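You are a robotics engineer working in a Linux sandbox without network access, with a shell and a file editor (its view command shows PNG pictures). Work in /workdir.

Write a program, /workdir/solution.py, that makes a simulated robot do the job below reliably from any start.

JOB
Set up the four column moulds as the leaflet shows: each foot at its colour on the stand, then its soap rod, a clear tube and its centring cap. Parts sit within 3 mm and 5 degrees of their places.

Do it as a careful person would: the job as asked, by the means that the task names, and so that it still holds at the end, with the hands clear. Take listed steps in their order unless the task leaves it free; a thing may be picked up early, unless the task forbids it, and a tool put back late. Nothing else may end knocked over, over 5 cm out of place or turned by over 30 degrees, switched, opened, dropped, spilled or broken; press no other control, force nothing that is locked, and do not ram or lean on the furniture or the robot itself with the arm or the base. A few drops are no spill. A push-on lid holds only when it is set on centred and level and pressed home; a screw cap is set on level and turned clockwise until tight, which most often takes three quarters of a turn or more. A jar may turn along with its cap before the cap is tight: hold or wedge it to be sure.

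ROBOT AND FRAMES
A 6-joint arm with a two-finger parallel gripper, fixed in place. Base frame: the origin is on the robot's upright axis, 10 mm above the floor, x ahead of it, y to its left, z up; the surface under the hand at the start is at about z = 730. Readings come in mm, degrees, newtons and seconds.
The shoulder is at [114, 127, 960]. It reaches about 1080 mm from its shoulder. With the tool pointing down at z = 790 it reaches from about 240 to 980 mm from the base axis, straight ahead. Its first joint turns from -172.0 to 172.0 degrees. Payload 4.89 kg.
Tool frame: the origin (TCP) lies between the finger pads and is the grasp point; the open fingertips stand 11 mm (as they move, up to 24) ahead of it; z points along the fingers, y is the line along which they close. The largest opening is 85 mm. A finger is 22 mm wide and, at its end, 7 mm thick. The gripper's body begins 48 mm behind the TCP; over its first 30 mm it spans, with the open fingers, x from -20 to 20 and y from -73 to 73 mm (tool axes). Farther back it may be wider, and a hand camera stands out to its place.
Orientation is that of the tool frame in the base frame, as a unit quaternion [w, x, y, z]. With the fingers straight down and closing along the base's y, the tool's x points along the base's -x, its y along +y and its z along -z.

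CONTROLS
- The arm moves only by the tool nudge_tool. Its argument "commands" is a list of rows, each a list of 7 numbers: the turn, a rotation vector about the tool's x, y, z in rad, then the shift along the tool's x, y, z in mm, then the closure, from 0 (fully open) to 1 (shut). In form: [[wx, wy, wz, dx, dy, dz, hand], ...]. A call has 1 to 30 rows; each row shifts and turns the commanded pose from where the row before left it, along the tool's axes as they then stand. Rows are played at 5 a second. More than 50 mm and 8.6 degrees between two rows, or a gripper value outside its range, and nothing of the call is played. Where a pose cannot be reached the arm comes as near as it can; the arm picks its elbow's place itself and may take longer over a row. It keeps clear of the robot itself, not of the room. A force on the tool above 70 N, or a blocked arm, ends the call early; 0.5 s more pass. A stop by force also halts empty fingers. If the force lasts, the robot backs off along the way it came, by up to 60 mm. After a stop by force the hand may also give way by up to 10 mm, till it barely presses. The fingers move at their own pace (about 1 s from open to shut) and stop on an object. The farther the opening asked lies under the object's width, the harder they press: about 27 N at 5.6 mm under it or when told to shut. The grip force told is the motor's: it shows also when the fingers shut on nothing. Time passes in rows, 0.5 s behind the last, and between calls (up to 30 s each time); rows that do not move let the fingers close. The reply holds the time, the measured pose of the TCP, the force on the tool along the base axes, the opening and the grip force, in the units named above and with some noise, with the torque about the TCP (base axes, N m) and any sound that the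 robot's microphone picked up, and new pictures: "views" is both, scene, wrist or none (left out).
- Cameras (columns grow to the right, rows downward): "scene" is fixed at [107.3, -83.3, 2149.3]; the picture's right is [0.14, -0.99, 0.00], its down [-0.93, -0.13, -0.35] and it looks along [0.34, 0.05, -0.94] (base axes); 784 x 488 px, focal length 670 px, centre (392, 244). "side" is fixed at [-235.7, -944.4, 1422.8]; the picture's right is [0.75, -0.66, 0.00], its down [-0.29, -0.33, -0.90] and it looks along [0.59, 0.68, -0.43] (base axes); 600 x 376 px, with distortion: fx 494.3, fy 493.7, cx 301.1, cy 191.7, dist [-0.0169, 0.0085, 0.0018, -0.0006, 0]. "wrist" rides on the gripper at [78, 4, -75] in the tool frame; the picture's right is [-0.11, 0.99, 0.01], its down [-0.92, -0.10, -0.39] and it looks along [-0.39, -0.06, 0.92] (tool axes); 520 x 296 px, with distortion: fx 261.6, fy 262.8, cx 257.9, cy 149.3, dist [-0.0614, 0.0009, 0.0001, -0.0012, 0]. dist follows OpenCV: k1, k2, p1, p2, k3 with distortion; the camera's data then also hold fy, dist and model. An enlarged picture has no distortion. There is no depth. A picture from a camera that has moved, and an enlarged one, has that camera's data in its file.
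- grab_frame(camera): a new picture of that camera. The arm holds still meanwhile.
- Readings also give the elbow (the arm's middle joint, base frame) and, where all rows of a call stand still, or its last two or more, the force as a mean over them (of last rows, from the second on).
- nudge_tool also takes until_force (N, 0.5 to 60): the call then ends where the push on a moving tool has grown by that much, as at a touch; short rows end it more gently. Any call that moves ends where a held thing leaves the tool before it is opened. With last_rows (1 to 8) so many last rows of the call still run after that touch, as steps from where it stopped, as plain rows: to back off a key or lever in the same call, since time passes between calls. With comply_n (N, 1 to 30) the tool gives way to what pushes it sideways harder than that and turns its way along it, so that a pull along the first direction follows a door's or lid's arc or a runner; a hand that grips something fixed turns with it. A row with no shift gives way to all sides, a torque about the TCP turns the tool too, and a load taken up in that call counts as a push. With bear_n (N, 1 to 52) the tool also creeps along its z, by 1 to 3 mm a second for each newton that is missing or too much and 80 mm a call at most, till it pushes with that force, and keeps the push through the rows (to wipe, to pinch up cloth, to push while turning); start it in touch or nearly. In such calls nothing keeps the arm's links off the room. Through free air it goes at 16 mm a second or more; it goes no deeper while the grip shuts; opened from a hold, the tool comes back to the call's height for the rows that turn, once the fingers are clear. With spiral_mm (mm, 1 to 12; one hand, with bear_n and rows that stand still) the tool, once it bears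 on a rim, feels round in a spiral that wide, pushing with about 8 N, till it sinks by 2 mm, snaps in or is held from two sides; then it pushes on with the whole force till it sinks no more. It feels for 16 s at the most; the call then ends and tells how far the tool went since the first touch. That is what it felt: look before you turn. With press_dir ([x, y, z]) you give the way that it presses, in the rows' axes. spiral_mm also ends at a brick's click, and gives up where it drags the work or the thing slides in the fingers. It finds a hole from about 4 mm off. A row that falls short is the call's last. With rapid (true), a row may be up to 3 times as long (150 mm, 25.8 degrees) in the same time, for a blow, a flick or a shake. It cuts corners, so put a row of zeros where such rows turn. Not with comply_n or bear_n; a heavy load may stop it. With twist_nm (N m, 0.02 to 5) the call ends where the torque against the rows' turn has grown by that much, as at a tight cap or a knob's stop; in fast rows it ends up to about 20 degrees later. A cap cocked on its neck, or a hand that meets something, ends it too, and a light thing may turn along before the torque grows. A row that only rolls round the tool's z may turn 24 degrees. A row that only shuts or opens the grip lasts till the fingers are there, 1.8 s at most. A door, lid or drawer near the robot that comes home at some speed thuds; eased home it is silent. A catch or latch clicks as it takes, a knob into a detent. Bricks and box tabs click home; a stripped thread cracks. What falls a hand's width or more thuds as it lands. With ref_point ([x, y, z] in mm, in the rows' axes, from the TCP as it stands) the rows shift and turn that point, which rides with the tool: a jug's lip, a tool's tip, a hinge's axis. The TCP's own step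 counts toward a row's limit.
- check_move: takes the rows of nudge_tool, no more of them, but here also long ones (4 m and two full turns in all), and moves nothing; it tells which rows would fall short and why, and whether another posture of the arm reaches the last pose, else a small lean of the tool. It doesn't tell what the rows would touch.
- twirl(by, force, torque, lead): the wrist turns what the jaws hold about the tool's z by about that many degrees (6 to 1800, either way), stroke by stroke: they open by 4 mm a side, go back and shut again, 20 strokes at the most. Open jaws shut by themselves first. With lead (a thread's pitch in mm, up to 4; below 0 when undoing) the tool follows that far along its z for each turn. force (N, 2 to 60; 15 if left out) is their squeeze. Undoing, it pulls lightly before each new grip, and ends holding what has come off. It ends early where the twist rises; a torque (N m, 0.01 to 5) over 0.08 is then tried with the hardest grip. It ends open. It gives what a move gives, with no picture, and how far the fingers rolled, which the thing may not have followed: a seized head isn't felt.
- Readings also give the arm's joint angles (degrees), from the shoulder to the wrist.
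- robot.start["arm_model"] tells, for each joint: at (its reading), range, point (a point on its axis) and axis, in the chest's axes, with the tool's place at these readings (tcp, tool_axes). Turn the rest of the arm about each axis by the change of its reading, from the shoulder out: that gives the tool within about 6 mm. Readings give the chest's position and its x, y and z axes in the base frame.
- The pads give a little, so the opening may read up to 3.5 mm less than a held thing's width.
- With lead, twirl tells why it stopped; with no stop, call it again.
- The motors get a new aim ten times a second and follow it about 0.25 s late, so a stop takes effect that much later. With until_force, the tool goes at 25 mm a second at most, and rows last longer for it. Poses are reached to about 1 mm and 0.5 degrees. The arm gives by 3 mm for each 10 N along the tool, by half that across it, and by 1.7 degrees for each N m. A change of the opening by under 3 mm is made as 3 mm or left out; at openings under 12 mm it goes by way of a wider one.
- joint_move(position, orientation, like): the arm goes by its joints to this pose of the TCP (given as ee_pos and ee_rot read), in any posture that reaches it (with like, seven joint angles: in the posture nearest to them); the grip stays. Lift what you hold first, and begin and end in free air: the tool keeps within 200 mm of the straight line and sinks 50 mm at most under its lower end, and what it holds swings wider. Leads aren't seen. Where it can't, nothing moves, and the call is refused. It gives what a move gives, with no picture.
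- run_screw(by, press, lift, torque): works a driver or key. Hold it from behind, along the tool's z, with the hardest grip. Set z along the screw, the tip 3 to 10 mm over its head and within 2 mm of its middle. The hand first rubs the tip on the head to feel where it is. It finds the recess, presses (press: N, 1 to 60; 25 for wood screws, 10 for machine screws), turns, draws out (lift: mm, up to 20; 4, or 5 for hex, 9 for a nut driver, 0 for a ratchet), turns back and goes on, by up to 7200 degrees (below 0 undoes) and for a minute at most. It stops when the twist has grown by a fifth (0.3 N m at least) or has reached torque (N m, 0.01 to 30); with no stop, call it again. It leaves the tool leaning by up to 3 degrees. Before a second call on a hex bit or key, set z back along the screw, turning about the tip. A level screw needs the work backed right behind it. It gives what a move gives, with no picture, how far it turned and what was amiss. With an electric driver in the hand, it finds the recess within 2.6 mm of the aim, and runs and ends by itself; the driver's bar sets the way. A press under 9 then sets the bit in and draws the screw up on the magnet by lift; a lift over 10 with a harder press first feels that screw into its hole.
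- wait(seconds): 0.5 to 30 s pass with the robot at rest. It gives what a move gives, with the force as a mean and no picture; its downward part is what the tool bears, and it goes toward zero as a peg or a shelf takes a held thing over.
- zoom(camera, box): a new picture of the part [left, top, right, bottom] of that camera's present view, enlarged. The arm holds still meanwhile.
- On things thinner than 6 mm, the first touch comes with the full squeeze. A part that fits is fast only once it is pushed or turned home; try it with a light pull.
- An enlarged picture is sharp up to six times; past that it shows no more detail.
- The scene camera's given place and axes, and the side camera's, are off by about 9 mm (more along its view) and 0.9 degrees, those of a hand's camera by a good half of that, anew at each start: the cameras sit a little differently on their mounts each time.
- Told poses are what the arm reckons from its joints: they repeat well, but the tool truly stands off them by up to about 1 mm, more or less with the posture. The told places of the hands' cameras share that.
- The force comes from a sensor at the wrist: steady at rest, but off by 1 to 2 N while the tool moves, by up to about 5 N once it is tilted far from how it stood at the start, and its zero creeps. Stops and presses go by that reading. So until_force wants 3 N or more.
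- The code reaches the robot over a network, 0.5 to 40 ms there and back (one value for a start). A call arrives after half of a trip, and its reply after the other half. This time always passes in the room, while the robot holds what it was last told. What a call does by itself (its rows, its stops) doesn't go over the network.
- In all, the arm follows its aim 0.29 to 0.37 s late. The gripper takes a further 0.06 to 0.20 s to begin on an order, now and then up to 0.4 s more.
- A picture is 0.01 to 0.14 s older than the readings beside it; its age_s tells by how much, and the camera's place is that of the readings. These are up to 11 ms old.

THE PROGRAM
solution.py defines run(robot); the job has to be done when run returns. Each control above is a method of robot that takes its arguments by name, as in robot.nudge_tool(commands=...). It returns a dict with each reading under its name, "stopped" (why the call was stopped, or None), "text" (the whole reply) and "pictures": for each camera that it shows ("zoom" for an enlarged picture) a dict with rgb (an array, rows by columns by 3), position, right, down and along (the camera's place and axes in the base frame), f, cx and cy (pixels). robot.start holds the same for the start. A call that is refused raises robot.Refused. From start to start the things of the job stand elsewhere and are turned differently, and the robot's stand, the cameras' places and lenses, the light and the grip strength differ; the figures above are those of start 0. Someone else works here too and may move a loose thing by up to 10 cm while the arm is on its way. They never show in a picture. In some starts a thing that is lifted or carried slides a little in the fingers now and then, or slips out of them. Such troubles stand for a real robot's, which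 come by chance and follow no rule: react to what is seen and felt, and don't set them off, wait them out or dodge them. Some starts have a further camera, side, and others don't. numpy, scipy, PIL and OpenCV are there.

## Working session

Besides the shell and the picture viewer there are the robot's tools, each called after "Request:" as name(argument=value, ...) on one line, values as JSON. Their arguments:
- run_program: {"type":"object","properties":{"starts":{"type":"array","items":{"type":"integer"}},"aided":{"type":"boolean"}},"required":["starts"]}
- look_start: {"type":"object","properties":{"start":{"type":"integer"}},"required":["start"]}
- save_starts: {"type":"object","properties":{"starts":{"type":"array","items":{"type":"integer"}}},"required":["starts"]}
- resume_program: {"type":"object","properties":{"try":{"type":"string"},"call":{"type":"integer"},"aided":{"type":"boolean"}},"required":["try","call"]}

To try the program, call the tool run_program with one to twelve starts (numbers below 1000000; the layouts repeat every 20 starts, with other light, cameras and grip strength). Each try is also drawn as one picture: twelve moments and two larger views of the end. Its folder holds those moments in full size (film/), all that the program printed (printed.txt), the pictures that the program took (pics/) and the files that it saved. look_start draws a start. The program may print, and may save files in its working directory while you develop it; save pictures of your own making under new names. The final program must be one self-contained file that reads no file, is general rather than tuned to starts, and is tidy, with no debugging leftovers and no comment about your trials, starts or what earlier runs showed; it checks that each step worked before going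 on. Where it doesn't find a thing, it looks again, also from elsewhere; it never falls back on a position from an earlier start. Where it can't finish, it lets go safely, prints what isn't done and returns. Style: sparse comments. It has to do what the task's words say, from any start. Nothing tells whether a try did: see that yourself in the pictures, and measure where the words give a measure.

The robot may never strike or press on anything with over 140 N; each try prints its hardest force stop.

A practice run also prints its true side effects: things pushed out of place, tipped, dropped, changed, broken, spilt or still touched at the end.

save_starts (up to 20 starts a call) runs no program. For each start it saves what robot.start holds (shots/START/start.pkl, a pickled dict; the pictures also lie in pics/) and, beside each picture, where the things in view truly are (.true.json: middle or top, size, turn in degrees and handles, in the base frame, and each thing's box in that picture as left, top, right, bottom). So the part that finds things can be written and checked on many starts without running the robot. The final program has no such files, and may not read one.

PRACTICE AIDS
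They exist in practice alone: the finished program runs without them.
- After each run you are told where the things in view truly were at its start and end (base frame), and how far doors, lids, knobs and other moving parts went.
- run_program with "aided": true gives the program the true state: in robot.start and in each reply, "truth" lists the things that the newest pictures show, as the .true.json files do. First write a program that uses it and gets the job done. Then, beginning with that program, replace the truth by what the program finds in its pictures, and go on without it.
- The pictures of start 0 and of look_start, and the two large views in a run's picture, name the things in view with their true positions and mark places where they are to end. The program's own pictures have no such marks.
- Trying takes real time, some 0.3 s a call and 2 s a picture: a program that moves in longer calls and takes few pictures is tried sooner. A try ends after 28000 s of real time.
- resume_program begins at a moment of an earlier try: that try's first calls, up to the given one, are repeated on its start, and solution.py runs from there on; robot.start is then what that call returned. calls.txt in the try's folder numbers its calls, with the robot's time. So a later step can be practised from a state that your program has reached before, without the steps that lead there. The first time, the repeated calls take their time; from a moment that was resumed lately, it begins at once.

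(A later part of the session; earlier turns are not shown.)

```bash
cd /workdir/dev; cat p1_geom.py p2_vision.py
```

```text
"""Sets up the four column moulds: all feet, then the rods, the tubes and the caps.

Lengths are in mm, angles in degrees, poses are 4x4 matrices in the base frame.
"""
import itertools
from functools import cached_property

import cv2
import numpy as np
from scipy import ndimage
from scipy.spatial import KDTree
from scipy.spatial.transform import Rotation

COLOURS = ('yellow', 'red', 'purple', 'green')
STEPS = ('foot', 'rod', 'tube', 'cap')
UP = np.array([0., 0., 1.])


# ---------------------------------------------------------------- poses

def unit(v):
    return v / np.maximum(np.linalg.norm(v, axis=-1, keepdims=True), 1e-9)


def wrap(angle, period=360.):
    return (angle + period / 2) % period - period / 2


def frame(axes, origin):
    T = np.eye(4)
    T[:3, :3], T[:3, 3] = axes, origin
    return T


def shift(x=0., y=0., z=0.):
    return frame(np.eye(3), (x, y, z))


def turn(x=0., y=0., z=0.):
    return frame(cv2.Rodrigues(np.radians([x, y, z], dtype=float))[0], 0)


def inverse(T):
    return frame(T[:3, :3].T, -T[:3, 3] @ T[:3, :3])


def apply(T, points):
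    return np.asarray(points) @ T[:3, :3].T + T[:3, 3]


def turn_of(T):
    return Rotation.from_matrix(T[:3, :3]).as_rotvec(degrees=True)


def yaw_of(T):
    return np.degrees(np.arctan2(T[1, 0] - T[0, 1], T[0, 0] + T[1, 1]))


def tilt_of(T):
    return np.degrees(np.arccos(np.clip(T[2, 2], -1, 1)))


def distance(a, b):
    return np.linalg.norm(np.subtract(a, b), axis=-1)


def ray_box(starts, rays, low, high):
    """The stretch of each ray that lies inside an axis-parallel box."""
    rays = np.where(abs(rays) < 1e-9, 1e-9, rays)
    a, b = (low - starts) / rays, (high - starts) / rays
    return np.minimum(a, b).max(1), np.maximum(a, b).min(1)


# ---------------------------------------------------------------- the kit, at scale 1

def polygon(radii, count, start=0.):
    a = np.radians(start + np.arange(count) * 360 / count)
    return np.resize(radii, count)[:, None] * np.c_[np.cos(a), np.sin(a)]


def mirrored(half):
    half = np.array(half, float)
    return np.vstack([half, half[-2:0:-1] * (-1, 1)])


def rectangle(width, depth):
    return np.array([(-1, -1), (1, -1), (1, 1), (-1, 1)]) * (width / 2, depth / 2)


def circle(radius):
    return polygon(radius, 48)


SECTION = {
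    'yellow': polygon((14., 8.3), 10, 90),
    'red': mirrored([(0, -12), (9.2, -2.5), (13, 4.5), (11.3, 10), (5.5, 11.2), (0, 7)]),
    'purple': polygon(12.5, 6),
    'green': mirrored([(0, -14), (6.3, -7.5), (8.1, 0), (6.3, 7.5), (0, 14)]),
}
SYMMETRY = {'yellow': 5, 'red': 1, 'purple': 6, 'green': 2}
KEYED_SQUARE = np.array([(-27., -27), (13, -27), (27, -13), (27, 27), (-27, 27)])
POCKETS = [np.array([78. * k - 117, 8.]) for k in range(4)]
LABEL_Y = -37.
STAND_TOP = 21.
MAT_TOP = 8.
SEAT_HEIGHT = {'foot': 13., 'rod': 33., 'tube': 33., 'cap': 113.}


class Wall:
    """An outline swept along (offset, z) steps: upward for a solid, downward for a hole.

    first and last tell whether the flat faces at its two ends look up (1) or down (-1).
    """

    def __init__(self, outline, profile, first, last):
        self.profile = np.array(profile, float)
        along = unit(np.roll(outline, -1, 0) - outline)
        outward = np.c_[along[:, 1], -along[:, 0]]
        before = np.roll(outward, 1, 0)
        self.outline = outline
        self.mitre = (outward + before) / (1 + (outward * before).sum(1))[:, None]
        self.rings = [np.insert(outline + d * self.mitre, 2, z, 1) for d, z in self.profile]
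        slopes = [(0, first)] + [unit(np.array([dz, -dr])) for dr, dz in np.diff(self.profile, axis=0)]
        self.normals = [np.insert(outward * r, 2, z, 1) for r, z in slopes + [(0, last)]]

    def edges(self):
        for ring, below, above in zip(self.rings, self.normals, self.normals[1:]):
            yield from zip(ring, np.roll(ring, -1, 0), below, above)
        for ring, following, normals in zip(self.rings, self.rings[1:], self.normals[1:]):
            yield from zip(ring, following, normals, np.roll(normals, 1, 0))

    def cut(self, z):
        profile = self.profile[self.profile[:, 1].argsort()]
        if profile[0, 1] < z <= profile[-1, 1]:
            return self.outline + np.interp(z, profile[:, 1], profile[:, 0]) * self.mitre


class Shape:
    """Points along a part's edges, and its solid as voxels to tell what is hidden."""
    VOXEL = .5

    def __init__(self, walls, spacing=2., clear=False):
        samples = []
        for a, b, left, right in itertools.chain(*(wall.edges() for wall in walls)):
            n = max(1, round(distance(a, b) / spacing))
            samples += [(*(a + (b - a) * (i + .5) / n), *((b - a) / n), *left, *right) for i in range(n)]
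        self.points, self.tangents, self.left, self.right = np.split(np.array(samples), 4, 1)
        self.sharp = (self.left * self.right).sum(1) < .93
        self.walls, self.clear = walls, clear
        corners = np.vstack([ring for wall in walls for ring in wall.rings])
        self.low, self.high = corners.min(0), corners.max(0)
        self.middle = np.array([0, 0, self.high[2] / 2])
        self.radius = distance(corners, self.middle).max()

    @cached_property
    def solid(self):
        nx, ny, nz = ((self.high - self.low) / self.VOXEL).astype(int) + 2
        solid = np.zeros((nz, ny, nx), np.uint8)
        for k, layer in enumerate(solid):
            for wall in self.walls:
                outline = wall.cut((k + .5) * self.VOXEL)
                if outline is not None:
                    cells = ((outline - self.low[:2]) / self.VOXEL - .5) * 16
                    filled = int(wall.profile[-1, 1] > wall.profile[0, 1])
                    cv2.fillPoly(layer, [cells.round().astype(np.int32)], filled, shift=4)
        return ndimage.minimum_filter(solid, 3, mode='constant') > 0

    @cached_property
    def body(self):
        cells = np.argwhere(self.solid)[:, ::-1]
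        return self.low + (np.random.default_rng(0).choice(cells, 80) + .5) * self.VOXEL

    def hides(self, points, eye):
        rays = unit(eye - points)
        enter, leave = ray_box(points, rays, self.low, self.high)
        enter = np.maximum(enter, 1.)
        hidden = leave > enter
        reach = np.linspace(enter[hidden], leave[hidden], 40, axis=1)[..., None]
        cells = ((points[hidden, None] + reach * rays[hidden, None] - self.low) / self.VOXEL).astype(int)
        hidden[hidden] = self.solid[cells[..., 2], cells[..., 1], cells[..., 0]].any(1)
        return hidden

    def seen_from(self, eye):
        """Indices of the points on creases and outlines that the eye sees."""
        rays = eye - self.points
        left, right = (self.left * rays).sum(1) > 0, (self.right * rays).sum(1) > 0
        index = np.flatnonzero((left != right) | (self.sharp & (left | self.clear)))
        return index if self.clear else index[~self.hides(self.points[index], eye)]


def block(outline, height, bevel):
    return Wall(outline, [(-bevel, 0), (0, bevel), (0, height - bevel), (-bevel, height)], -1, 1)


def stand_shape():
    walls = [block(rectangle(331, 104.4), STAND_TOP, 1.2)]
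    for pocket in POCKETS:
        walls.append(Wall(KEYED_SQUARE + pocket, [(2.1, 21), (.6, 19.5), (.6, 13)], 1, 1))
        walls.append(Wall(rectangle(40, 16) + (pocket[0], LABEL_Y), [(0, 21.2)], -1, 1))
    return Shape(walls, 4.)


def foot_shape(colour):
    return Shape([block(KEYED_SQUARE, 20, 1.2),
                  Wall(circle(22), [(0, 20), (0, 32.5), (-1.5, 34)], 1, 1),
                  Wall(SECTION[colour], [(1.8, 34), (.6, 32.8), (.6, 20)], 1, 1)])


def rod_shape(colour):
    return Shape([block(SECTION[colour], 108, 1.2)])


def tube_shape():
    return Shape([Wall(circle(25.6), [(0, 0), (0, 90)], -1, 1),
                  Wall(circle(22.6), [(0, 90), (0, 0)], 1, -1)], clear=True)


def cap_shape(colour):
    spokes = max(2, SYMMETRY[colour])
    spoke = rectangle(5, 9.5) + (0, 22.25)
    return Shape([Wall(circle(29), [(0, 0), (0, 16)], -1, 1),
                  Wall(circle(26.1), [(1.2, 16), (0, 14.8), (0, 1.2), (1.2, 0)], 1, -1),
                  Wall(circle(18), [(0, 10), (0, 15.8)], -1, 1),
                  Wall(SECTION[colour], [(1.7, 15.8), (.6, 14.9), (.6, 11), (1.7, 10)], 1, -1)]
                 + [Wall(spoke @ turn(z=360 * k / spokes)[:2, :2], [(0, 10.2), (0, 15.7)], -1, 1)
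                    for k in range(spokes)])


class Thing:
    """A part of the kit and what is known of its place."""

    def __init__(self, kind, colour, shape):
        self.kind, self.colour, self.shape = kind, colour, shape
        self.scale = .96
        self.pose = self.last_place = self.column = None

    def __str__(self):
        return f'{self.colour} {self.kind}' if self.colour else self.kind

    def lose(self):
        self.last_place, self.pose = self.middle(), None

    def points(self, pose, local):
        return apply(pose, np.multiply(local, self.scale))

    def middle(self, pose=None):
        return self.points(self.pose if pose is None else pose, self.shape.middle)

    def posed(self, attitude, middle):
        return frame(attitude[:3, :3], middle - attitude[:3, :3] @ self.shape.middle * self.scale)

    def outline(self, pose=None):
        return self.points(self.pose if pose is None else pose, self.shape.points[::3])

    @property
    def period(self):
        """The smallest turn about its axis after which it looks the same."""
        return {'foot': 360, 'tube': 15}.get(self.kind) or 360 // SYMMETRY[self.colour]

    def rolls(self, step):
        return [turn(z=a) for a in np.linspace(0, self.period, -(-self.period // step), endpoint=False)]

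    def flipped(self, pose):
        return self.posed(pose @ turn(y=180), self.middle(pose))

    def toppled(self):
        """The attitudes in which it rests when it is not upright."""
        sides = [turn(x=90) @ roll for roll in self.rolls(90 if self.kind == 'foot' else 36)]
        flipped = [turn(y=180) @ roll for roll in self.rolls(15) if self.kind in ('foot', 'cap')]
        return flipped + [turn(z=yaw) @ side for side in sides
                          for yaw in range(0, 360 if flipped else 180, 15 if flipped else 9)]

    def hides(self, points, eye):
        if self.pose is None or self.shape.clear:
            return np.zeros(len(points), bool)
        back = inverse(self.pose)
        return self.shape.hides(apply(back, points) / self.scale, apply(back, eye) / self.scale)


# ---------------------------------------------------------------- pictures

class Camera:
    """What has been learnt about a camera: the error of its told pose and its white."""

    def __init__(self):
        self.error = np.eye(4)
        self.white = np.ones(3)


class View:
    """An undistorted picture; screens are the things that may block the sight."""

    def __init__(self, picture, camera, screens=()):
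        self.rgb, self.camera, self.screens = np.asarray(picture['rgb']), camera, screens
        self.f = picture['f']
        self.centre = np.array([picture['cx'], picture['cy']]) - .5
        self.size = np.array(self.rgb.shape[1::-1])
        axes = Rotation.from_matrix(np.c_[picture['right'], picture['down'], picture['along']])
        self.told = frame(axes.as_matrix(), picture['position'])

    @property
    def pose(self):
        return self.told @ self.camera.error

    def project(self, points):
        q = apply(inverse(self.pose), points)
        return self.centre + self.f * q[..., :2] / np.maximum(q[..., 2:], 1)

    def on_plane(self, pixels, z):
        pose = self.pose
        rays = np.insert((pixels - self.centre) / self.f, 2, 1, -1) @ pose[:3, :3].T
        return pose[:3, 3] + rays * (z - pose[2, 3]) / rays[..., 2:]

    def shows(self, pixels, border=3):
        return ((pixels > border) & (pixels < self.size - 1 - border)).all(-1)

    @cached_property
    def channels(self):
        """Brightness and two colour differences, each in units of its noise."""
        mix = np.float32([[.3, .59, .11], [.5, -.42, -.08], [-.17, -.33, .5]])
        image = cv2.GaussianBlur(self.rgb.astype(np.float32) @ mix.T, (0, 0), .9)
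        grain = abs(image[2::3, 2::3] - image[:-2:3, 2::3] - image[2::3, :-2:3] + image[:-2:3, :-2:3])
        noise = np.median(grain[grain[..., 0] > 0], axis=0)
        return image / np.hypot(noise, np.float32([.3, .15, .15]))

    @cached_property
    def tints(self):
        """Logarithms of red over green, of blue over green and of green."""
        light = np.log(cv2.GaussianBlur(self.rgb.astype(np.float32), (0, 0), 1) / np.float32(self.camera.white) + 3)
        red, green, blue = cv2.split(light)
        return red - green, blue - green, green

    @cached_property
    def masks(self):
        red, blue, _ = self.tints
        return {'yellow': (red > 0) & (blue < -.62),
                'red': (red > .45) & (blue > -.35) & (blue < .6 * red),
                'purple': (red > .1) & (blue > .17) & (blue > .6 * red),
                'green': (red < -.18) & (blue < -.22)}

    @cached_property
    def edge_maps(self):
        """For eight directions, how plainly an edge crosses that direction near each pixel."""
        dx, dy = (cv2.Sobel(self.channels, -1, k, 1 - k, scale=.25) for k in (1, 0))
        xx, xy, yy = (cv2.GaussianBlur(product.sum(2), (0, 0), .8) for product in (dx * dx, dx * dy, dy * dy))
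        maps = []
        for c, s in np.float32(polygon(1, 16)[:8]):
            across = c * c * xx + 2 * c * s * xy + s * s * yy
            strength = across / (across + 6 * (xx + yy - across) + 16 + .1 * cv2.dilate(across, np.ones((7, 7))))
            maps.append(cv2.GaussianBlur(cv2.dilate(strength, np.ones((3, 3))), (0, 0), .8))
        return np.array(maps)

    def reduced(self, f):
        k = min(1., f / self.f)
        right, down, along, position = self.told[:3].T
        cx, cy = (self.centre + .5) * k
        return View(dict(rgb=cv2.resize(self.rgb, None, fx=k, fy=k, interpolation=cv2.INTER_AREA), f=self.f * k,
                         cx=cx, cy=cy, right=right, down=down, along=along, position=position),
                    self.camera, self.screens)

    def sees(self, thing, points):
        seen = self.shows(self.project(points))
        for screen in self.screens:
            if screen is not thing:
                seen[seen] = ~screen.hides(points[seen], self.pose[:3, 3])
        return seen

    def colour_probes(self, thing, pose):
        """Pixels on a thing, and pairs of pixels just inside and just outside its outline."""
        points = thing.points(pose, thing.shape.body)
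        hull = cv2.convexHull(np.float32(self.project(thing.outline(pose))))[:, 0]
        sides = np.roll(hull, -1, 0) - hull
        ends = np.linalg.norm(sides, axis=1).cumsum()
        marks = np.linspace(0, ends[-1], 32, endpoint=False)
        side = ends.searchsorted(marks)
        rim = (hull + sides)[side] - unit(sides[side]) * (ends[side] - marks)[:, None]
        outward = unit(sides[side, ::-1] * (1, -1)) * 4 * self.f / distance(pose[:3, 3], self.pose[:3, 3])
        shown = self.shows(rim + outward)
        return self.project(points[self.sees(thing, points)]), (rim - outward)[shown], (rim + outward)[shown]

    def edges_of(self, thing, pose):
        """A thing's visible edge points, with their pixels, normals and lengths in the picture."""
        eye = self.pose[:3, 3]
        index = thing.shape.seen_from(apply(inverse(pose), eye) / thing.scale)
        points = thing.points(pose, thing.shape.points[index])
        pixels = self.project(points)
        along = self.project(points + thing.shape.tangents[index] @ pose[:3, :3].T) - pixels
        length = np.linalg.norm(along, axis=1) * distance(points, eye) / self.f
        keep = self.sees(thing, points) & (length > .15)
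        return points[keep], pixels[keep], unit(along[keep, ::-1] * (-1, 1)), length[keep]

    def edges_across(self, pixels, normals, reach):
        """Offsets and strengths (0 to 1) of the picture's edges along each normal."""
        steps = np.arange(-reach - 2, reach + 3, dtype=np.float32)
        line = pixels[:, None] + steps[:, None] * normals[:, None]
        aside = normals[:, None, ::-1] * (-2, 2)
        a, b, c = (cv2.remap(self.channels, (line + k * aside).astype(np.float32), None,
                             cv2.INTER_LINEAR, borderMode=cv2.BORDER_REPLICATE) for k in (-1, 0, 1))
        profile = (a + b + c) / 3
        slope = np.linalg.norm(profile[:, 2:] - profile[:, :-2], axis=2)
        askew = np.linalg.norm((a - c)[:, 2:-2], axis=2) / 2
        before, here, after = slope[:, :-2], slope[:, 1:-1], slope[:, 2:]
        peak = (here >= before) & (here > after)
        offsets = steps[2:-2] + peak * (after - before) / (2 * np.maximum(2 * here - before - after, 1e-6))
        nearby = ndimage.maximum_filter1d(here, 9, axis=1)
        return offsets, peak * here ** 2 / (here ** 2 + 9 + (2.5 * askew) ** 2 + (.2 * nearby) ** 2)


def mosaic(whole, tiles):
    """Joins enlarged pictures of one view, each at the brightness that the whole picture has there."""
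    f = tiles[0]['f']
    corners = np.array([np.add((-t['cx'], -t['cy']), k * np.array(t['rgb'].shape[1::-1])) * f / t['f']
                        for t in tiles for k in (0, 1)])
    centre, size = -corners.min(0), tuple(np.ptp(corners, axis=0).astype(int))

    def spread(picture, image, border=cv2.BORDER_REPLICATE):
        k = f / picture['f']
        origin = centre - .5 - k * (np.array([picture['cx'], picture['cy']]) - .5)
        return cv2.warpAffine(image, np.c_[k * np.eye(2), origin], size, borderMode=border)

    coarse = spread(whole, np.asarray(whole['rgb']))
    total, weights = coarse * np.float32(.01), np.full(coarse.shape[:2], .01, np.float32)
    for tile in tiles:
        ramps = [np.minimum(np.arange(n), np.arange(n)[::-1]).clip(0, 25) for n in tile['rgb'].shape[:2]]
        weight = spread(tile, np.outer(*ramps).astype(np.float32), cv2.BORDER_CONSTANT)
        x, y, w, h = cv2.boundingRect((weight > 0).astype(np.uint8))
        box = np.s_[y:y + h, x:x + w]
        image = spread(tile, np.asarray(tile['rgb']))[box]
        gain = np.median((coarse[box][::4, ::4] + 1.) / (image[::4, ::4] + 1.), axis=(0, 1))
        total[box] += image * gain * weight[box][..., None]
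        weights += weight
    rgb = (total / weights[..., None] + .5).clip(0, 255).astype(np.uint8)
    return dict(tiles[0], rgb=rgb, cx=centre[0], cy=centre[1])


# ---------------------------------------------------------------- fitting shapes to pictures

FREE = (10, 10, 10, 10, 10, 20)
LEVEL = (10, 10, 10, 0, 0, 10)
SLIDING = (10, 10, .3, 0, 0, 10)


class Matches:
    """The picture's edges near a thing's edge points, and how those points move with the unknowns."""

    def __init__(self, view, thing, pose, width):
        points, pixels, normals, self.length = view.edges_of(thing, pose)
        camera = view.pose
        q = apply(inverse(camera), points)
        local = np.c_[normals, -(normals * q[:, :2]).sum(1) / q[:, 2]]
        world = local @ camera[:3, :3].T
        lever = points - thing.middle(pose)
        self.jacobian = np.c_[world, np.radians(np.cross(lever, world)), (lever * world).sum(1) / 100,
                              -local, -np.radians(np.cross(q, local))]
        pixel = q[:, 2:] / view.f
        self.sectors = unit(pixels - view.project(thing.middle(pose))) @ polygon(1, 8).T > .7
        self.width = np.maximum(width, .7 * pixel)
        self.offsets = self.strengths = np.zeros((0, 1))
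        if len(points):
            offsets, self.strengths = view.edges_across(pixels, normals, int(2.5 * width / pixel.mean()) + 3)
            self.offsets = offsets * pixel

    def weights(self, step):
        miss = self.offsets - (self.jacobian @ step)[:, None]
        return self.strengths * np.exp(-.5 * (miss / self.width) ** 2)

    def equations(self, step):
        weights = self.weights(step)
        weights *= self.length[:, None] / (weights.sum(1, keepdims=True) + .3) / self.width ** 2 / 10
        return (self.jacobian.T * weights.sum(1)) @ self.jacobian, (weights * self.offsets).sum(1) @ self.jacobian


def fit(thing, pose, views, freedom=FREE, widths=(2, 1, .5, .25), axes=np.eye(4), scale=0., camera=(0, 0)):
    """Moves a thing's edges onto those in the pictures; gives its pose and the share that match.

    freedom is the expected error of the pose (shift, turn) in the given axes, scale that of the
    thing's size in percent, camera that of the camera's mount. The last two are changed in place.
    """
    spread = np.diag(np.r_[freedom, scale, np.repeat(camera, 3)].astype(float))
    spread[:3], spread[3:6] = axes[:3, :3] @ spread[:3], axes[:3, :3] @ spread[3:6]
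    spent = np.zeros(13)
    for width in (*widths, widths[-1]):
        matches = [Matches(view, thing, pose, width) for view in views]
        step = np.zeros(13)
        for _ in range(5):
            matrices, sides = zip(*(m.equations(step) for m in matches))
            change = np.linalg.solve(spread.T @ sum(matrices) @ spread + np.eye(13), sum(sides) @ spread - spent)
            step = spread @ change
        spent += change
        middle = thing.middle(pose) + step[:3]
        thing.scale *= 1 + step[6] / 100
        pose = thing.posed(turn(*step[3:6]) @ pose, middle)
        views[0].camera.error = views[0].camera.error @ shift(*step[7:10]) @ turn(*step[10:])
    matched = sum(m.weights(step).max(1) * m.length @ m.sectors for m in matches)
    lengths = sum(m.length @ m.sectors for m in matches)
    return pose, (np.sqrt(matched * lengths).sum() / (lengths.sum() + 20)) ** 2
```

```bash
cd /workdir/dev; cat p3_find.py p4_arm.py
```

```text
# ---------------------------------------------------------------- finding things

def sample(image, pixels, offsets=np.zeros((1, 2)), layers=0):
    """An image's values at the pixels, one row for each offset."""
    height, width = image.shape[-2:]
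    pixels, offsets = (np.round(p).astype(int) @ (1, width) for p in (pixels, offsets))
    return image.take(offsets[:, None] + pixels + layers * height * width, mode='clip')


def colour_match(thing, pose, view, offsets=np.zeros((1, 2))):
    """How far a thing is in sight and its colour fills its outline without spilling over."""
    probes = view.colour_probes(thing, pose)
    in_sight = min(1, 1.4 * len(probes[0]) / len(thing.shape.body))
    if thing.colour:
        on, _, around = (sample(view.masks[thing.colour], p, offsets).sum(1) / (len(p) + 1) for p in probes)
        return in_sight * on * (1 - .6 * around)
    # A clear tube makes what is behind it a little darker and greener.
    red, blue, light = (sample(tint, probes[1], offsets) - sample(tint, probes[2], offsets) for tint in view.tints)
    tinged = (red + light / 3 < -.015) & (blue < .25) & (light > -.75)
    return in_sight * np.minimum(1, 1.4 * tinged.sum(1) / (len(probes[1]) + 1))


def search(thing, view, attitudes, level, wanted, count=4):
    """Guesses for a thing that rests on the level, grouped by place, the likeliest first."""
    view = view.reduced(distance(view.on_plane(view.size / 2, level), view.pose[:3, 3]) / 1.2)
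    grid = np.mgrid[:view.size[0]:2, :view.size[1]:2].reshape(2, -1).T
    if thing.colour:
        grid = grid[sample(cv2.blur(np.float32(view.masks[thing.colour]), (35, 35)), grid)[0] > .2]
    cells = grid // int(min(40, view.f / (5 if thing.kind in ('foot', 'cap') else 10))) @ (1, 1000)
    found = []
    for attitude in attitudes:
        z = level - thing.outline(thing.posed(attitude, np.zeros(3)))[:, 2].min()
        allowed = wanted(view.on_plane(grid, z))
        for cell in np.unique(cells[allowed]):
            spots = grid[allowed & (cells == cell)]
            anchor = spots.mean(0).round()
            pose = thing.posed(attitude, view.on_plane(anchor, z))
            _, pixels, normals, length = view.edges_of(thing, pose)
            layers = np.round(np.arctan2(normals[:, 1], normals[:, 0]) * 8 / np.pi).astype(int) % 8
            scores = sample(view.edge_maps, pixels, spots - anchor, layers) @ length / (length.sum() + 60)
            scores *= colour_match(thing, pose, view, spots - anchor)
            found.append((scores.max(), thing.posed(attitude, view.on_plane(spots[scores.argmax()], z))))
    groups = []
    for _, pose in sorted(found, key=lambda item: -item[0])[:300]:
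        near = [group for group in groups if distance(thing.middle(pose), thing.middle(group[0])) < 30]
        if near:
            near[0].append(pose)
        else:
            groups.append([pose])
    return [group[:count] for group in groups[:5]]


def best_fit(thing, poses, views, freedom=FREE, colour=True):
    """Fits a thing from several guesses; gives the best pose and how well edges and colour match."""
    fits = [fit(thing, pose, views, freedom, widths) for pose in poses for widths in ((3, 1.5, .8, .4), (1, .5, .4))]
    if colour:
        fits = [(pose, share * np.mean([colour_match(thing, pose, view) for view in views])) for pose, share in fits]
    return max(fits, key=lambda item: item[1], default=(None, 0.))


def settle(thing, guesses, view, level):
    """The best fit of a loose thing, which may stand askew on an edge or lie on its other face."""
    pose, match = best_fit(thing, guesses, [view], (10, 10, 10, 4, 4, 20))
    if match > .12:
        rivals = [thing.posed(turn(*10 * way, 0) @ pose, thing.middle(pose)) for way in polygon(1, 6)]
        pose, match = best_fit(thing, [pose] + rivals + [thing.flipped(pose)] * (thing.kind == 'cap'), [view])
        match *= thing.outline(pose)[:, 2].min() > level - 22
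    return pose, match


def label_colours(stand, pose, view):
    """For each pocket, the share of its label that is in sight and the share that shows each colour."""
    patch = np.mgrid[-17:18:2, -4:5:4, 0:1].reshape(3, -1).T
    points = stand.points(pose, np.vstack([patch + (x, LABEL_Y, STAND_TOP + .3) for x, _ in POCKETS]))
    seen = view.sees(stand, points)
    shares = [sample(view.masks[colour], view.project(points))[0] & seen for colour in COLOURS]
    return seen.reshape(4, -1).mean(1), np.reshape(shares, (4, 4, -1)).mean(2).T


def read_labels(shares, orders):
    """The order of colours that suits the labels best, and how well."""
    return max(((order, shares[range(4), order].mean()) for order in orders), key=lambda item: item[1])


def search_stand(stand, view, level, orders):
    """Tries pairs of coloured patches as two of the labels; gives the best pose, size and match."""
    patches = []
    for colour in COLOURS:
        _, _, stats, centres = cv2.connectedComponentsWithStats(np.uint8(view.masks[colour]))
        places = view.on_plane(centres, level + STAND_TOP)
        areas = stats[:, 4] * (distance(places, view.pose[:3, 3]) / view.f) ** 2
        patches += list(places[(areas > 250) & (areas < 1200)])
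    guesses = []
    for (a, b), (i, j) in itertools.product(itertools.permutations(patches, 2), itertools.combinations(range(4), 2)):
        trial = Thing('stand', None, stand.shape)
        trial.scale = distance(a, b) / distance(POCKETS[i], POCKETS[j])
        if .82 < trial.scale < 1.15:
            pose = shift(*a) @ turn(z=np.degrees(np.arctan2(*(b - a)[1::-1])))
            trial.pose = pose @ shift(*-trial.scale * np.array([POCKETS[i][0], LABEL_Y, STAND_TOP]))
            guesses.append((read_labels(label_colours(trial, trial.pose, view)[1], orders)[1], trial))
    best = None, stand.scale, 0.
    for labelled, trial in sorted(guesses, key=lambda item: -item[0])[:24]:
        pose, share = fit(trial, trial.pose, [view], SLIDING, (3, 2, 1, .6), scale=2)
        if share * labelled > best[2]:
            best = pose, trial.scale, share * labelled
    return best


# ---------------------------------------------------------------- other things on the table

MAP_CORNER, MAP_STEP = np.array([200., -950.]), 2.5
GROUND = MAP_CORNER + MAP_STEP * np.dstack(np.mgrid[:420, :680])


def bare_ground(view, level):
    """Marks the cells of GROUND at which a picture shows the table's grain or a mat."""
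    pixels = np.float32(view.project(np.insert(GROUND, 2, level, -1)))
    light = np.log(cv2.remap(cv2.GaussianBlur(view.rgb, (0, 0), .8), pixels, None, cv2.INTER_LINEAR) + 3.)
    chroma = cv2.GaussianBlur(light[..., ::2] - light[..., 1:2], (0, 0), 2)
    ripple = cv2.GaussianBlur(light[..., 2], (0, 0), .8) - cv2.GaussianBlur(light[..., 2], (0, 0), 2.5)
    slope = np.dstack(np.gradient(ripple)) @ (1, 1j)
    stripes = ndimage.uniform_filter(slope ** 2 / (abs(slope) ** 2 + 3e-6), 13)
    shown = view.shows(pixels, 6)
    grain = shown & ((stripes * np.exp(-1j * np.angle(stripes[shown].sum()))).real > .35)
    if not grain.any():
        return grain
    tint = chroma - np.median(chroma[grain], axis=0)
    mat = shown & (tint[..., 0] < -.2) & (tint[..., 1] > .2)
    return ndimage.binary_opening(grain & (np.linalg.norm(tint, axis=2) < .1) | mat, np.ones((7, 7)))


def carve(views, level):
    """Places on a coarser grid, and how high a thing could stand there without hiding bare ground."""
    places, steps = GROUND[::6, ::6], np.arange(300, -1, -30)
    heights = np.full(places.shape[:2], steps[0])
    for view in views:
        bare, eye = bare_ground(view, level), view.pose[:3, 3]
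        for step in steps:
            behind = eye[:2] + (places - eye[:2]) * (eye[2] - level) / (eye[2] - level - step)
            cells = np.moveaxis((behind - MAP_CORNER) / MAP_STEP, 2, 0)
            heights[ndimage.map_coordinates(bare, cells, order=0) & (heights > step)] = step
    return places, heights


# ---------------------------------------------------------------- the arm

SHOULDER = np.array([60., 0., 960.])
FULL_OPENING = 85.


class Mishap(Exception):
    """A step did not go as planned."""


def fingertip(width):
    return np.sqrt(57 ** 2 - (width / 2 - 5.5) ** 2) - 32.6


def lean_of(tool):
    return 180 - tilt_of(tool)


class Posture:
    """The arm's first and last joint, its stretch and its wrist for a pose of the tool."""

    def __init__(self, tool):
        wrist = apply(tool, (0, 0, -242)) - SHOULDER
        radius = np.hypot(*wrist[:2])
        self.swing = np.degrees(np.arctan2(wrist[1], wrist[0]) - np.arcsin(min(1, 134 / radius)))
        ahead, aside = turn(z=self.swing)[:3, :2].T
        back = unit(np.cross(aside, tool[:3, 2]))
        self.roll = -np.degrees(np.arctan2(back @ tool[:3, 1], back @ tool[:3, 0]))
        knuckle = wrist + 100 * back
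        self.stretch = np.hypot(knuckle @ ahead, knuckle[2])
        self.joints = SHOULDER + [wrist, knuckle, knuckle - 70 * aside, knuckle - 140 * aside]
        self.possible = radius > 190 and 170 < self.stretch < 806 and abs(self.roll) < 165


def pointing_down(place, roll):
    tool = shift(*place) @ turn(y=180)
    return tool @ turn(z=roll - Posture(tool).roll)


def within_reach(tool):
    while Posture(tool).stretch > 808:
        tool = shift(*2 * unit(SHOULDER - tool[:3, 3]) * (1, 1, 0)) @ tool
    return tool


def path(start, end, step):
    """Poses along a straight line, turning the way that the last joint allows."""
    def split(tool):
        axis = np.cross(-UP, tool[:3, 2])
        lean = unit(axis) * np.degrees(np.arctan2(np.linalg.norm(axis), -tool[2, 2]))
        return np.r_[tool[:3, 3], lean, Posture(tool).roll]

    def joined(values):
        tool = shift(*values[:3]) @ turn(*values[3:6]) @ turn(y=180)
        return tool @ turn(z=values[6] - Posture(tool).roll)

    a, b = split(start), split(end)
    for count in itertools.count(int(max(distance(a[:3], b[:3]) / step, abs(a[6] - b[6]) / 30)) + 1):
        poses = [joined(values) for values in np.linspace(a, b, count + 1)]
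        if all(np.linalg.norm(turn_of(inverse(p) @ q)) < 8.3 for p, q in zip(poses, poses[1:])):
            return poses[1:]


class Hand:
    """The gripper and its camera as boxes, with the fingers anywhere between two widths."""

    def __init__(self, tool, width, opened):
        tip, inner, outer = fingertip(width), width / 2, opened / 2
        finger = np.array([[(-12, inner, tip - 38), (12, outer + 7, tip)],
                           [(-12, inner, tip - 45), (12, outer + 14, tip - 6)],
                           [(-20, inner, -55), (20, outer + 31, tip - 42)]])
        body = [[(-20, -73, -100), (20, 73, -48)], [(-38, -38, -200), (38, 38, -70)],
                [(-55, -25, -125), (-30, 25, -85)], [(30, -26, -120), (106, 30, -72)]]
        self.tool, self.boxes = tool, np.sort(np.vstack([finger, finger * (1, -1, 1), body]), axis=1)

    def hides(self, points, eye):
        points, eye = apply(inverse(self.tool), points), apply(inverse(self.tool), eye)
        spans = [ray_box(points, eye - points, low - .5, high + .5) for low, high in self.boxes[:6]]
        return np.any([leave > np.maximum(enter, 0) for enter, leave in spans], axis=0)

    def gaps(self, points):
        """The distance from each box, and from each wrist joint, to the nearest of the points."""
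        points = points[distance(points, apply(self.tool, (0, 0, -130))) < 270]
        local = apply(inverse(self.tool), points)[:, None]
        boxes = distance(local, local.clip(self.boxes[:, 0], self.boxes[:, 1]))
        return np.c_[boxes, distance(points[:, None], Posture(self.tool).joints) - 65].min(0, initial=200)

    def lowest(self):
        """The heights of the lowest points of the fingers and of all the rest."""
        heights = self.tool[2, 3] + (self.boxes * self.tool[2, :3]).min(1).sum(1)
        return heights[:6].min(), min(heights[6:].min(), Posture(self.tool).joints[:, 2].min() - 65)


class Arm:
    """Moves the tool to poses, and keeps track of the part that it holds."""

    def __init__(self, robot):
        self.robot, self.state = robot, robot.start
        self.aim = self.tool
        self.opening = FULL_OPENING
        self.held = self.hold = None

    @property
    def tool(self):
        return frame(Rotation.from_quat(np.roll(self.state['ee_rot'], -1)).as_matrix(), self.state['ee_pos'])

    @property
    def width(self):
        return self.state['gripper_width']

    def send(self, poses, **options):
        steps = [inverse(a) @ b for a, b in zip([self.aim] + poses, poses)]
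        rows = [np.r_[np.radians(turn_of(s)), s[:3, 3], 1 - self.opening / FULL_OPENING] for s in steps]
        self.state = self.robot.nudge_tool(commands=np.round(rows, 6).tolist(), **options)
        stopped, tool = self.state['stopped'], self.tool
        if stopped: log('   stop', stopped[11:45], self.state['ee_pos'], self.state['wrist_force'], self.width)  #D
        self.aim = poses[-1]
        miss = inverse(self.aim) @ tool
        astray = np.linalg.norm(miss[:3, 3]) > 4 or np.linalg.norm(turn_of(miss)) > 2
        if astray and not options and not stopped: log('   astray', miss[:3, 3], turn_of(miss), repr(self.state['text'][-200:]))  #D
        if options and np.linalg.norm(turn_of(miss)) < 2:
            self.aim = frame(self.aim[:3, :3], (tool if stopped or astray else self.aim)[:3, 3])
        elif stopped or astray:
            self.aim = tool
        elif np.array_equal(poses[-1], poses[max(-2, -len(poses))]):
            self.aim = self.aim @ shift(*miss[:3, 3] / 5) @ turn(*turn_of(miss) / 5)
        if self.held:
            self.held.pose = tool @ self.hold
            if self.width < 10 or 'left the tool' in (stopped or ''):
                part, self.held = self.held, None
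                part.lose()
                raise Mishap(f'the {part} left the fingers')
        if stopped and not options:
            raise Mishap(stopped)
        return bool(stopped)

    def move(self, *goals, step=40., **options):
        """Goes through the goals in straight lines; tells whether a touch ended the move."""
        poses = [pose for a, b in zip((self.aim, *goals), goals) for pose in path(a, b, step)]
        poses += poses[-1:]
        return any(self.send(poses[i:i + 30], **options) for i in range(0, len(poses), 30))

    def ease_to(self, *goals):
        """Moves slowly where nothing should be in the way, and backs off if something is."""
        if self.move(*goals, step=10, until_force=6):
            self.move(shift(z=10) @ self.aim)
            raise Mishap('something was in the way of the hand')

    def open_to(self, width):
        self.opening = min(width, FULL_OPENING)
        self.send([self.aim] * 3)

    def take(self, part):
        self.held, self.hold = part, inverse(self.tool) @ part.pose

    def release(self):
        self.held = None
        self.open_to(self.width + RELEASE_GAP)

    def tool_for(self, pose):
        return pose @ inverse(self.hold)


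# ---------------------------------------------------------------- choosing a grasp

APPROACH_GAP = 17.
RELEASE_GAP = 10.
MAX_LEAN = 62.


def pinches(part):
    """Yields (pose in the part, width, lowest z for the fingers, cost) of the ways to pinch a part."""
    if part.kind == 'foot':
        belts = [(circle(22), 29, 20, 0), (KEYED_SQUARE, 15, None, 4)]
    else:
        outline = part.shape.walls[0].outline
        belts = [(outline, 10 if part.kind == 'cap' else part.shape.high[2] - 14, None, 0)]
    for outline, height, floor, cost in belts:
        spans = outline @ np.roll(polygon(1, 360), -90, 0).T * part.scale
        widths, centres = np.ptp(spans, axis=0), (spans.max(0) + spans.min(0)) / 2
        round_part = np.ptp(widths) < .5
        flats = (widths < np.roll(widths, 1)) & (widths <= np.roll(widths, -1)) & ~round_part
        for angle in range(360):
            if widths[angle] < 62 and (flats[angle] or angle % 15 == 0 and outline is not KEYED_SQUARE):
                yield (turn(z=angle) @ shift(0, centres[angle], height * part.scale), widths[angle],
                       floor and floor * part.scale, cost + 6 * (not (flats[angle] or round_part)))


def deepest_bite(pinch, width, floors):
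    """How far the fingertips may pass a pinch, given (part's pose, height of the floor) pairs."""
    bite = 14.
    for pose, floor in floors:
        x, y, z, height = (pose @ pinch)[2]
        bite = min(bite, (height - floor - 2 - 11 * abs(x) - (width / 2 + 7) * abs(y)) / max(-z, .01))
    return bite


class Grasp:
    """A way to take a part from its pose to a goal; tool is the tool's pose in the part."""

    def __init__(self, pose, goal, tool, width):
        self.pose, self.goal, self.tool, self.width = pose, goal, tool, width


def plan_grasp(part, goals_for, crowding, failed):
    """The cheapest grasp that works both where the part lies and at one of its goals.

    goals_for(pose, tool) gives the goals with the floor's height there; crowding(hand) the cost of a
    hand's nearness to things; failed holds the tool poses of grasps that did not work.
    """
    ground = part.outline()[:, 2].min()
    poses = [part.pose] + [part.flipped(part.pose)] * (part.kind in ('rod', 'tube'))
    options = []
    for pose, (pinch, width, floor, cost), pitch in itertools.product(poses, pinches(part), range(0, 360, 15)):
        pinch = pinch @ turn(y=pitch)
        tool = pose @ pinch
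        if lean_of(tool) < MAX_LEAN:
            cost += lean_of(tool) / 15 + lean_of(pinch) / 8 + 15 * abs(tool[2, 1]) * (tilt_of(pose) > 45)
            cost += sum(4 * (tool[:3, 1] @ other[:3, 1]) ** 4 + (tool[:3, 0] @ other[:3, 0] > .8) for other in failed)
            options.append((cost, pose, pinch, width, [(pose, ground)] + [(np.eye(4), floor)] * bool(floor)))

    def cost_at(tool, width, gap):
        if not all(Posture(shift(z=z) @ tool).possible for z in (0, 130)):
            return np.inf
        return crowding(Hand(tool, width, width + gap)) + abs(Posture(tool).roll) / 400

    best, lowest = None, np.inf
    for cost, pose, pinch, width, floors in sorted(options, key=lambda option: option[0]):
        if cost > lowest:
            break
        goals, floor = goals_for(pose, pose @ pinch)
        if not goals or lean_of(goals[0] @ pinch) > MAX_LEAN:
            continue
        bite = deepest_bite(pinch, width, floors + [(goals[0], floor)])
        tool = pinch @ shift(z=bite - fingertip(width))
        cost += cost_at(pose @ tool, width, APPROACH_GAP) + max(0, 4 - bite) / 2
        cost += (lean_of(pose @ tool) ** 2 + lean_of(goals[0] @ tool) ** 2) / 400 + max(0, -inverse(tool)[0, 3]) / 15
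        if bite < -5 or cost > lowest:
            continue
        for goal in goals:
            total = cost + cost_at(goal @ tool, width, RELEASE_GAP)
            if total < lowest:
                best, lowest = Grasp(pose, goal, tool, width), total
    if best: log(f'  plan cost {lowest:.1f} lean {lean_of(best.pose @ best.tool):.0f} {lean_of(best.goal @ best.tool):.0f} w {best.width:.1f}')  #D
    return best
```

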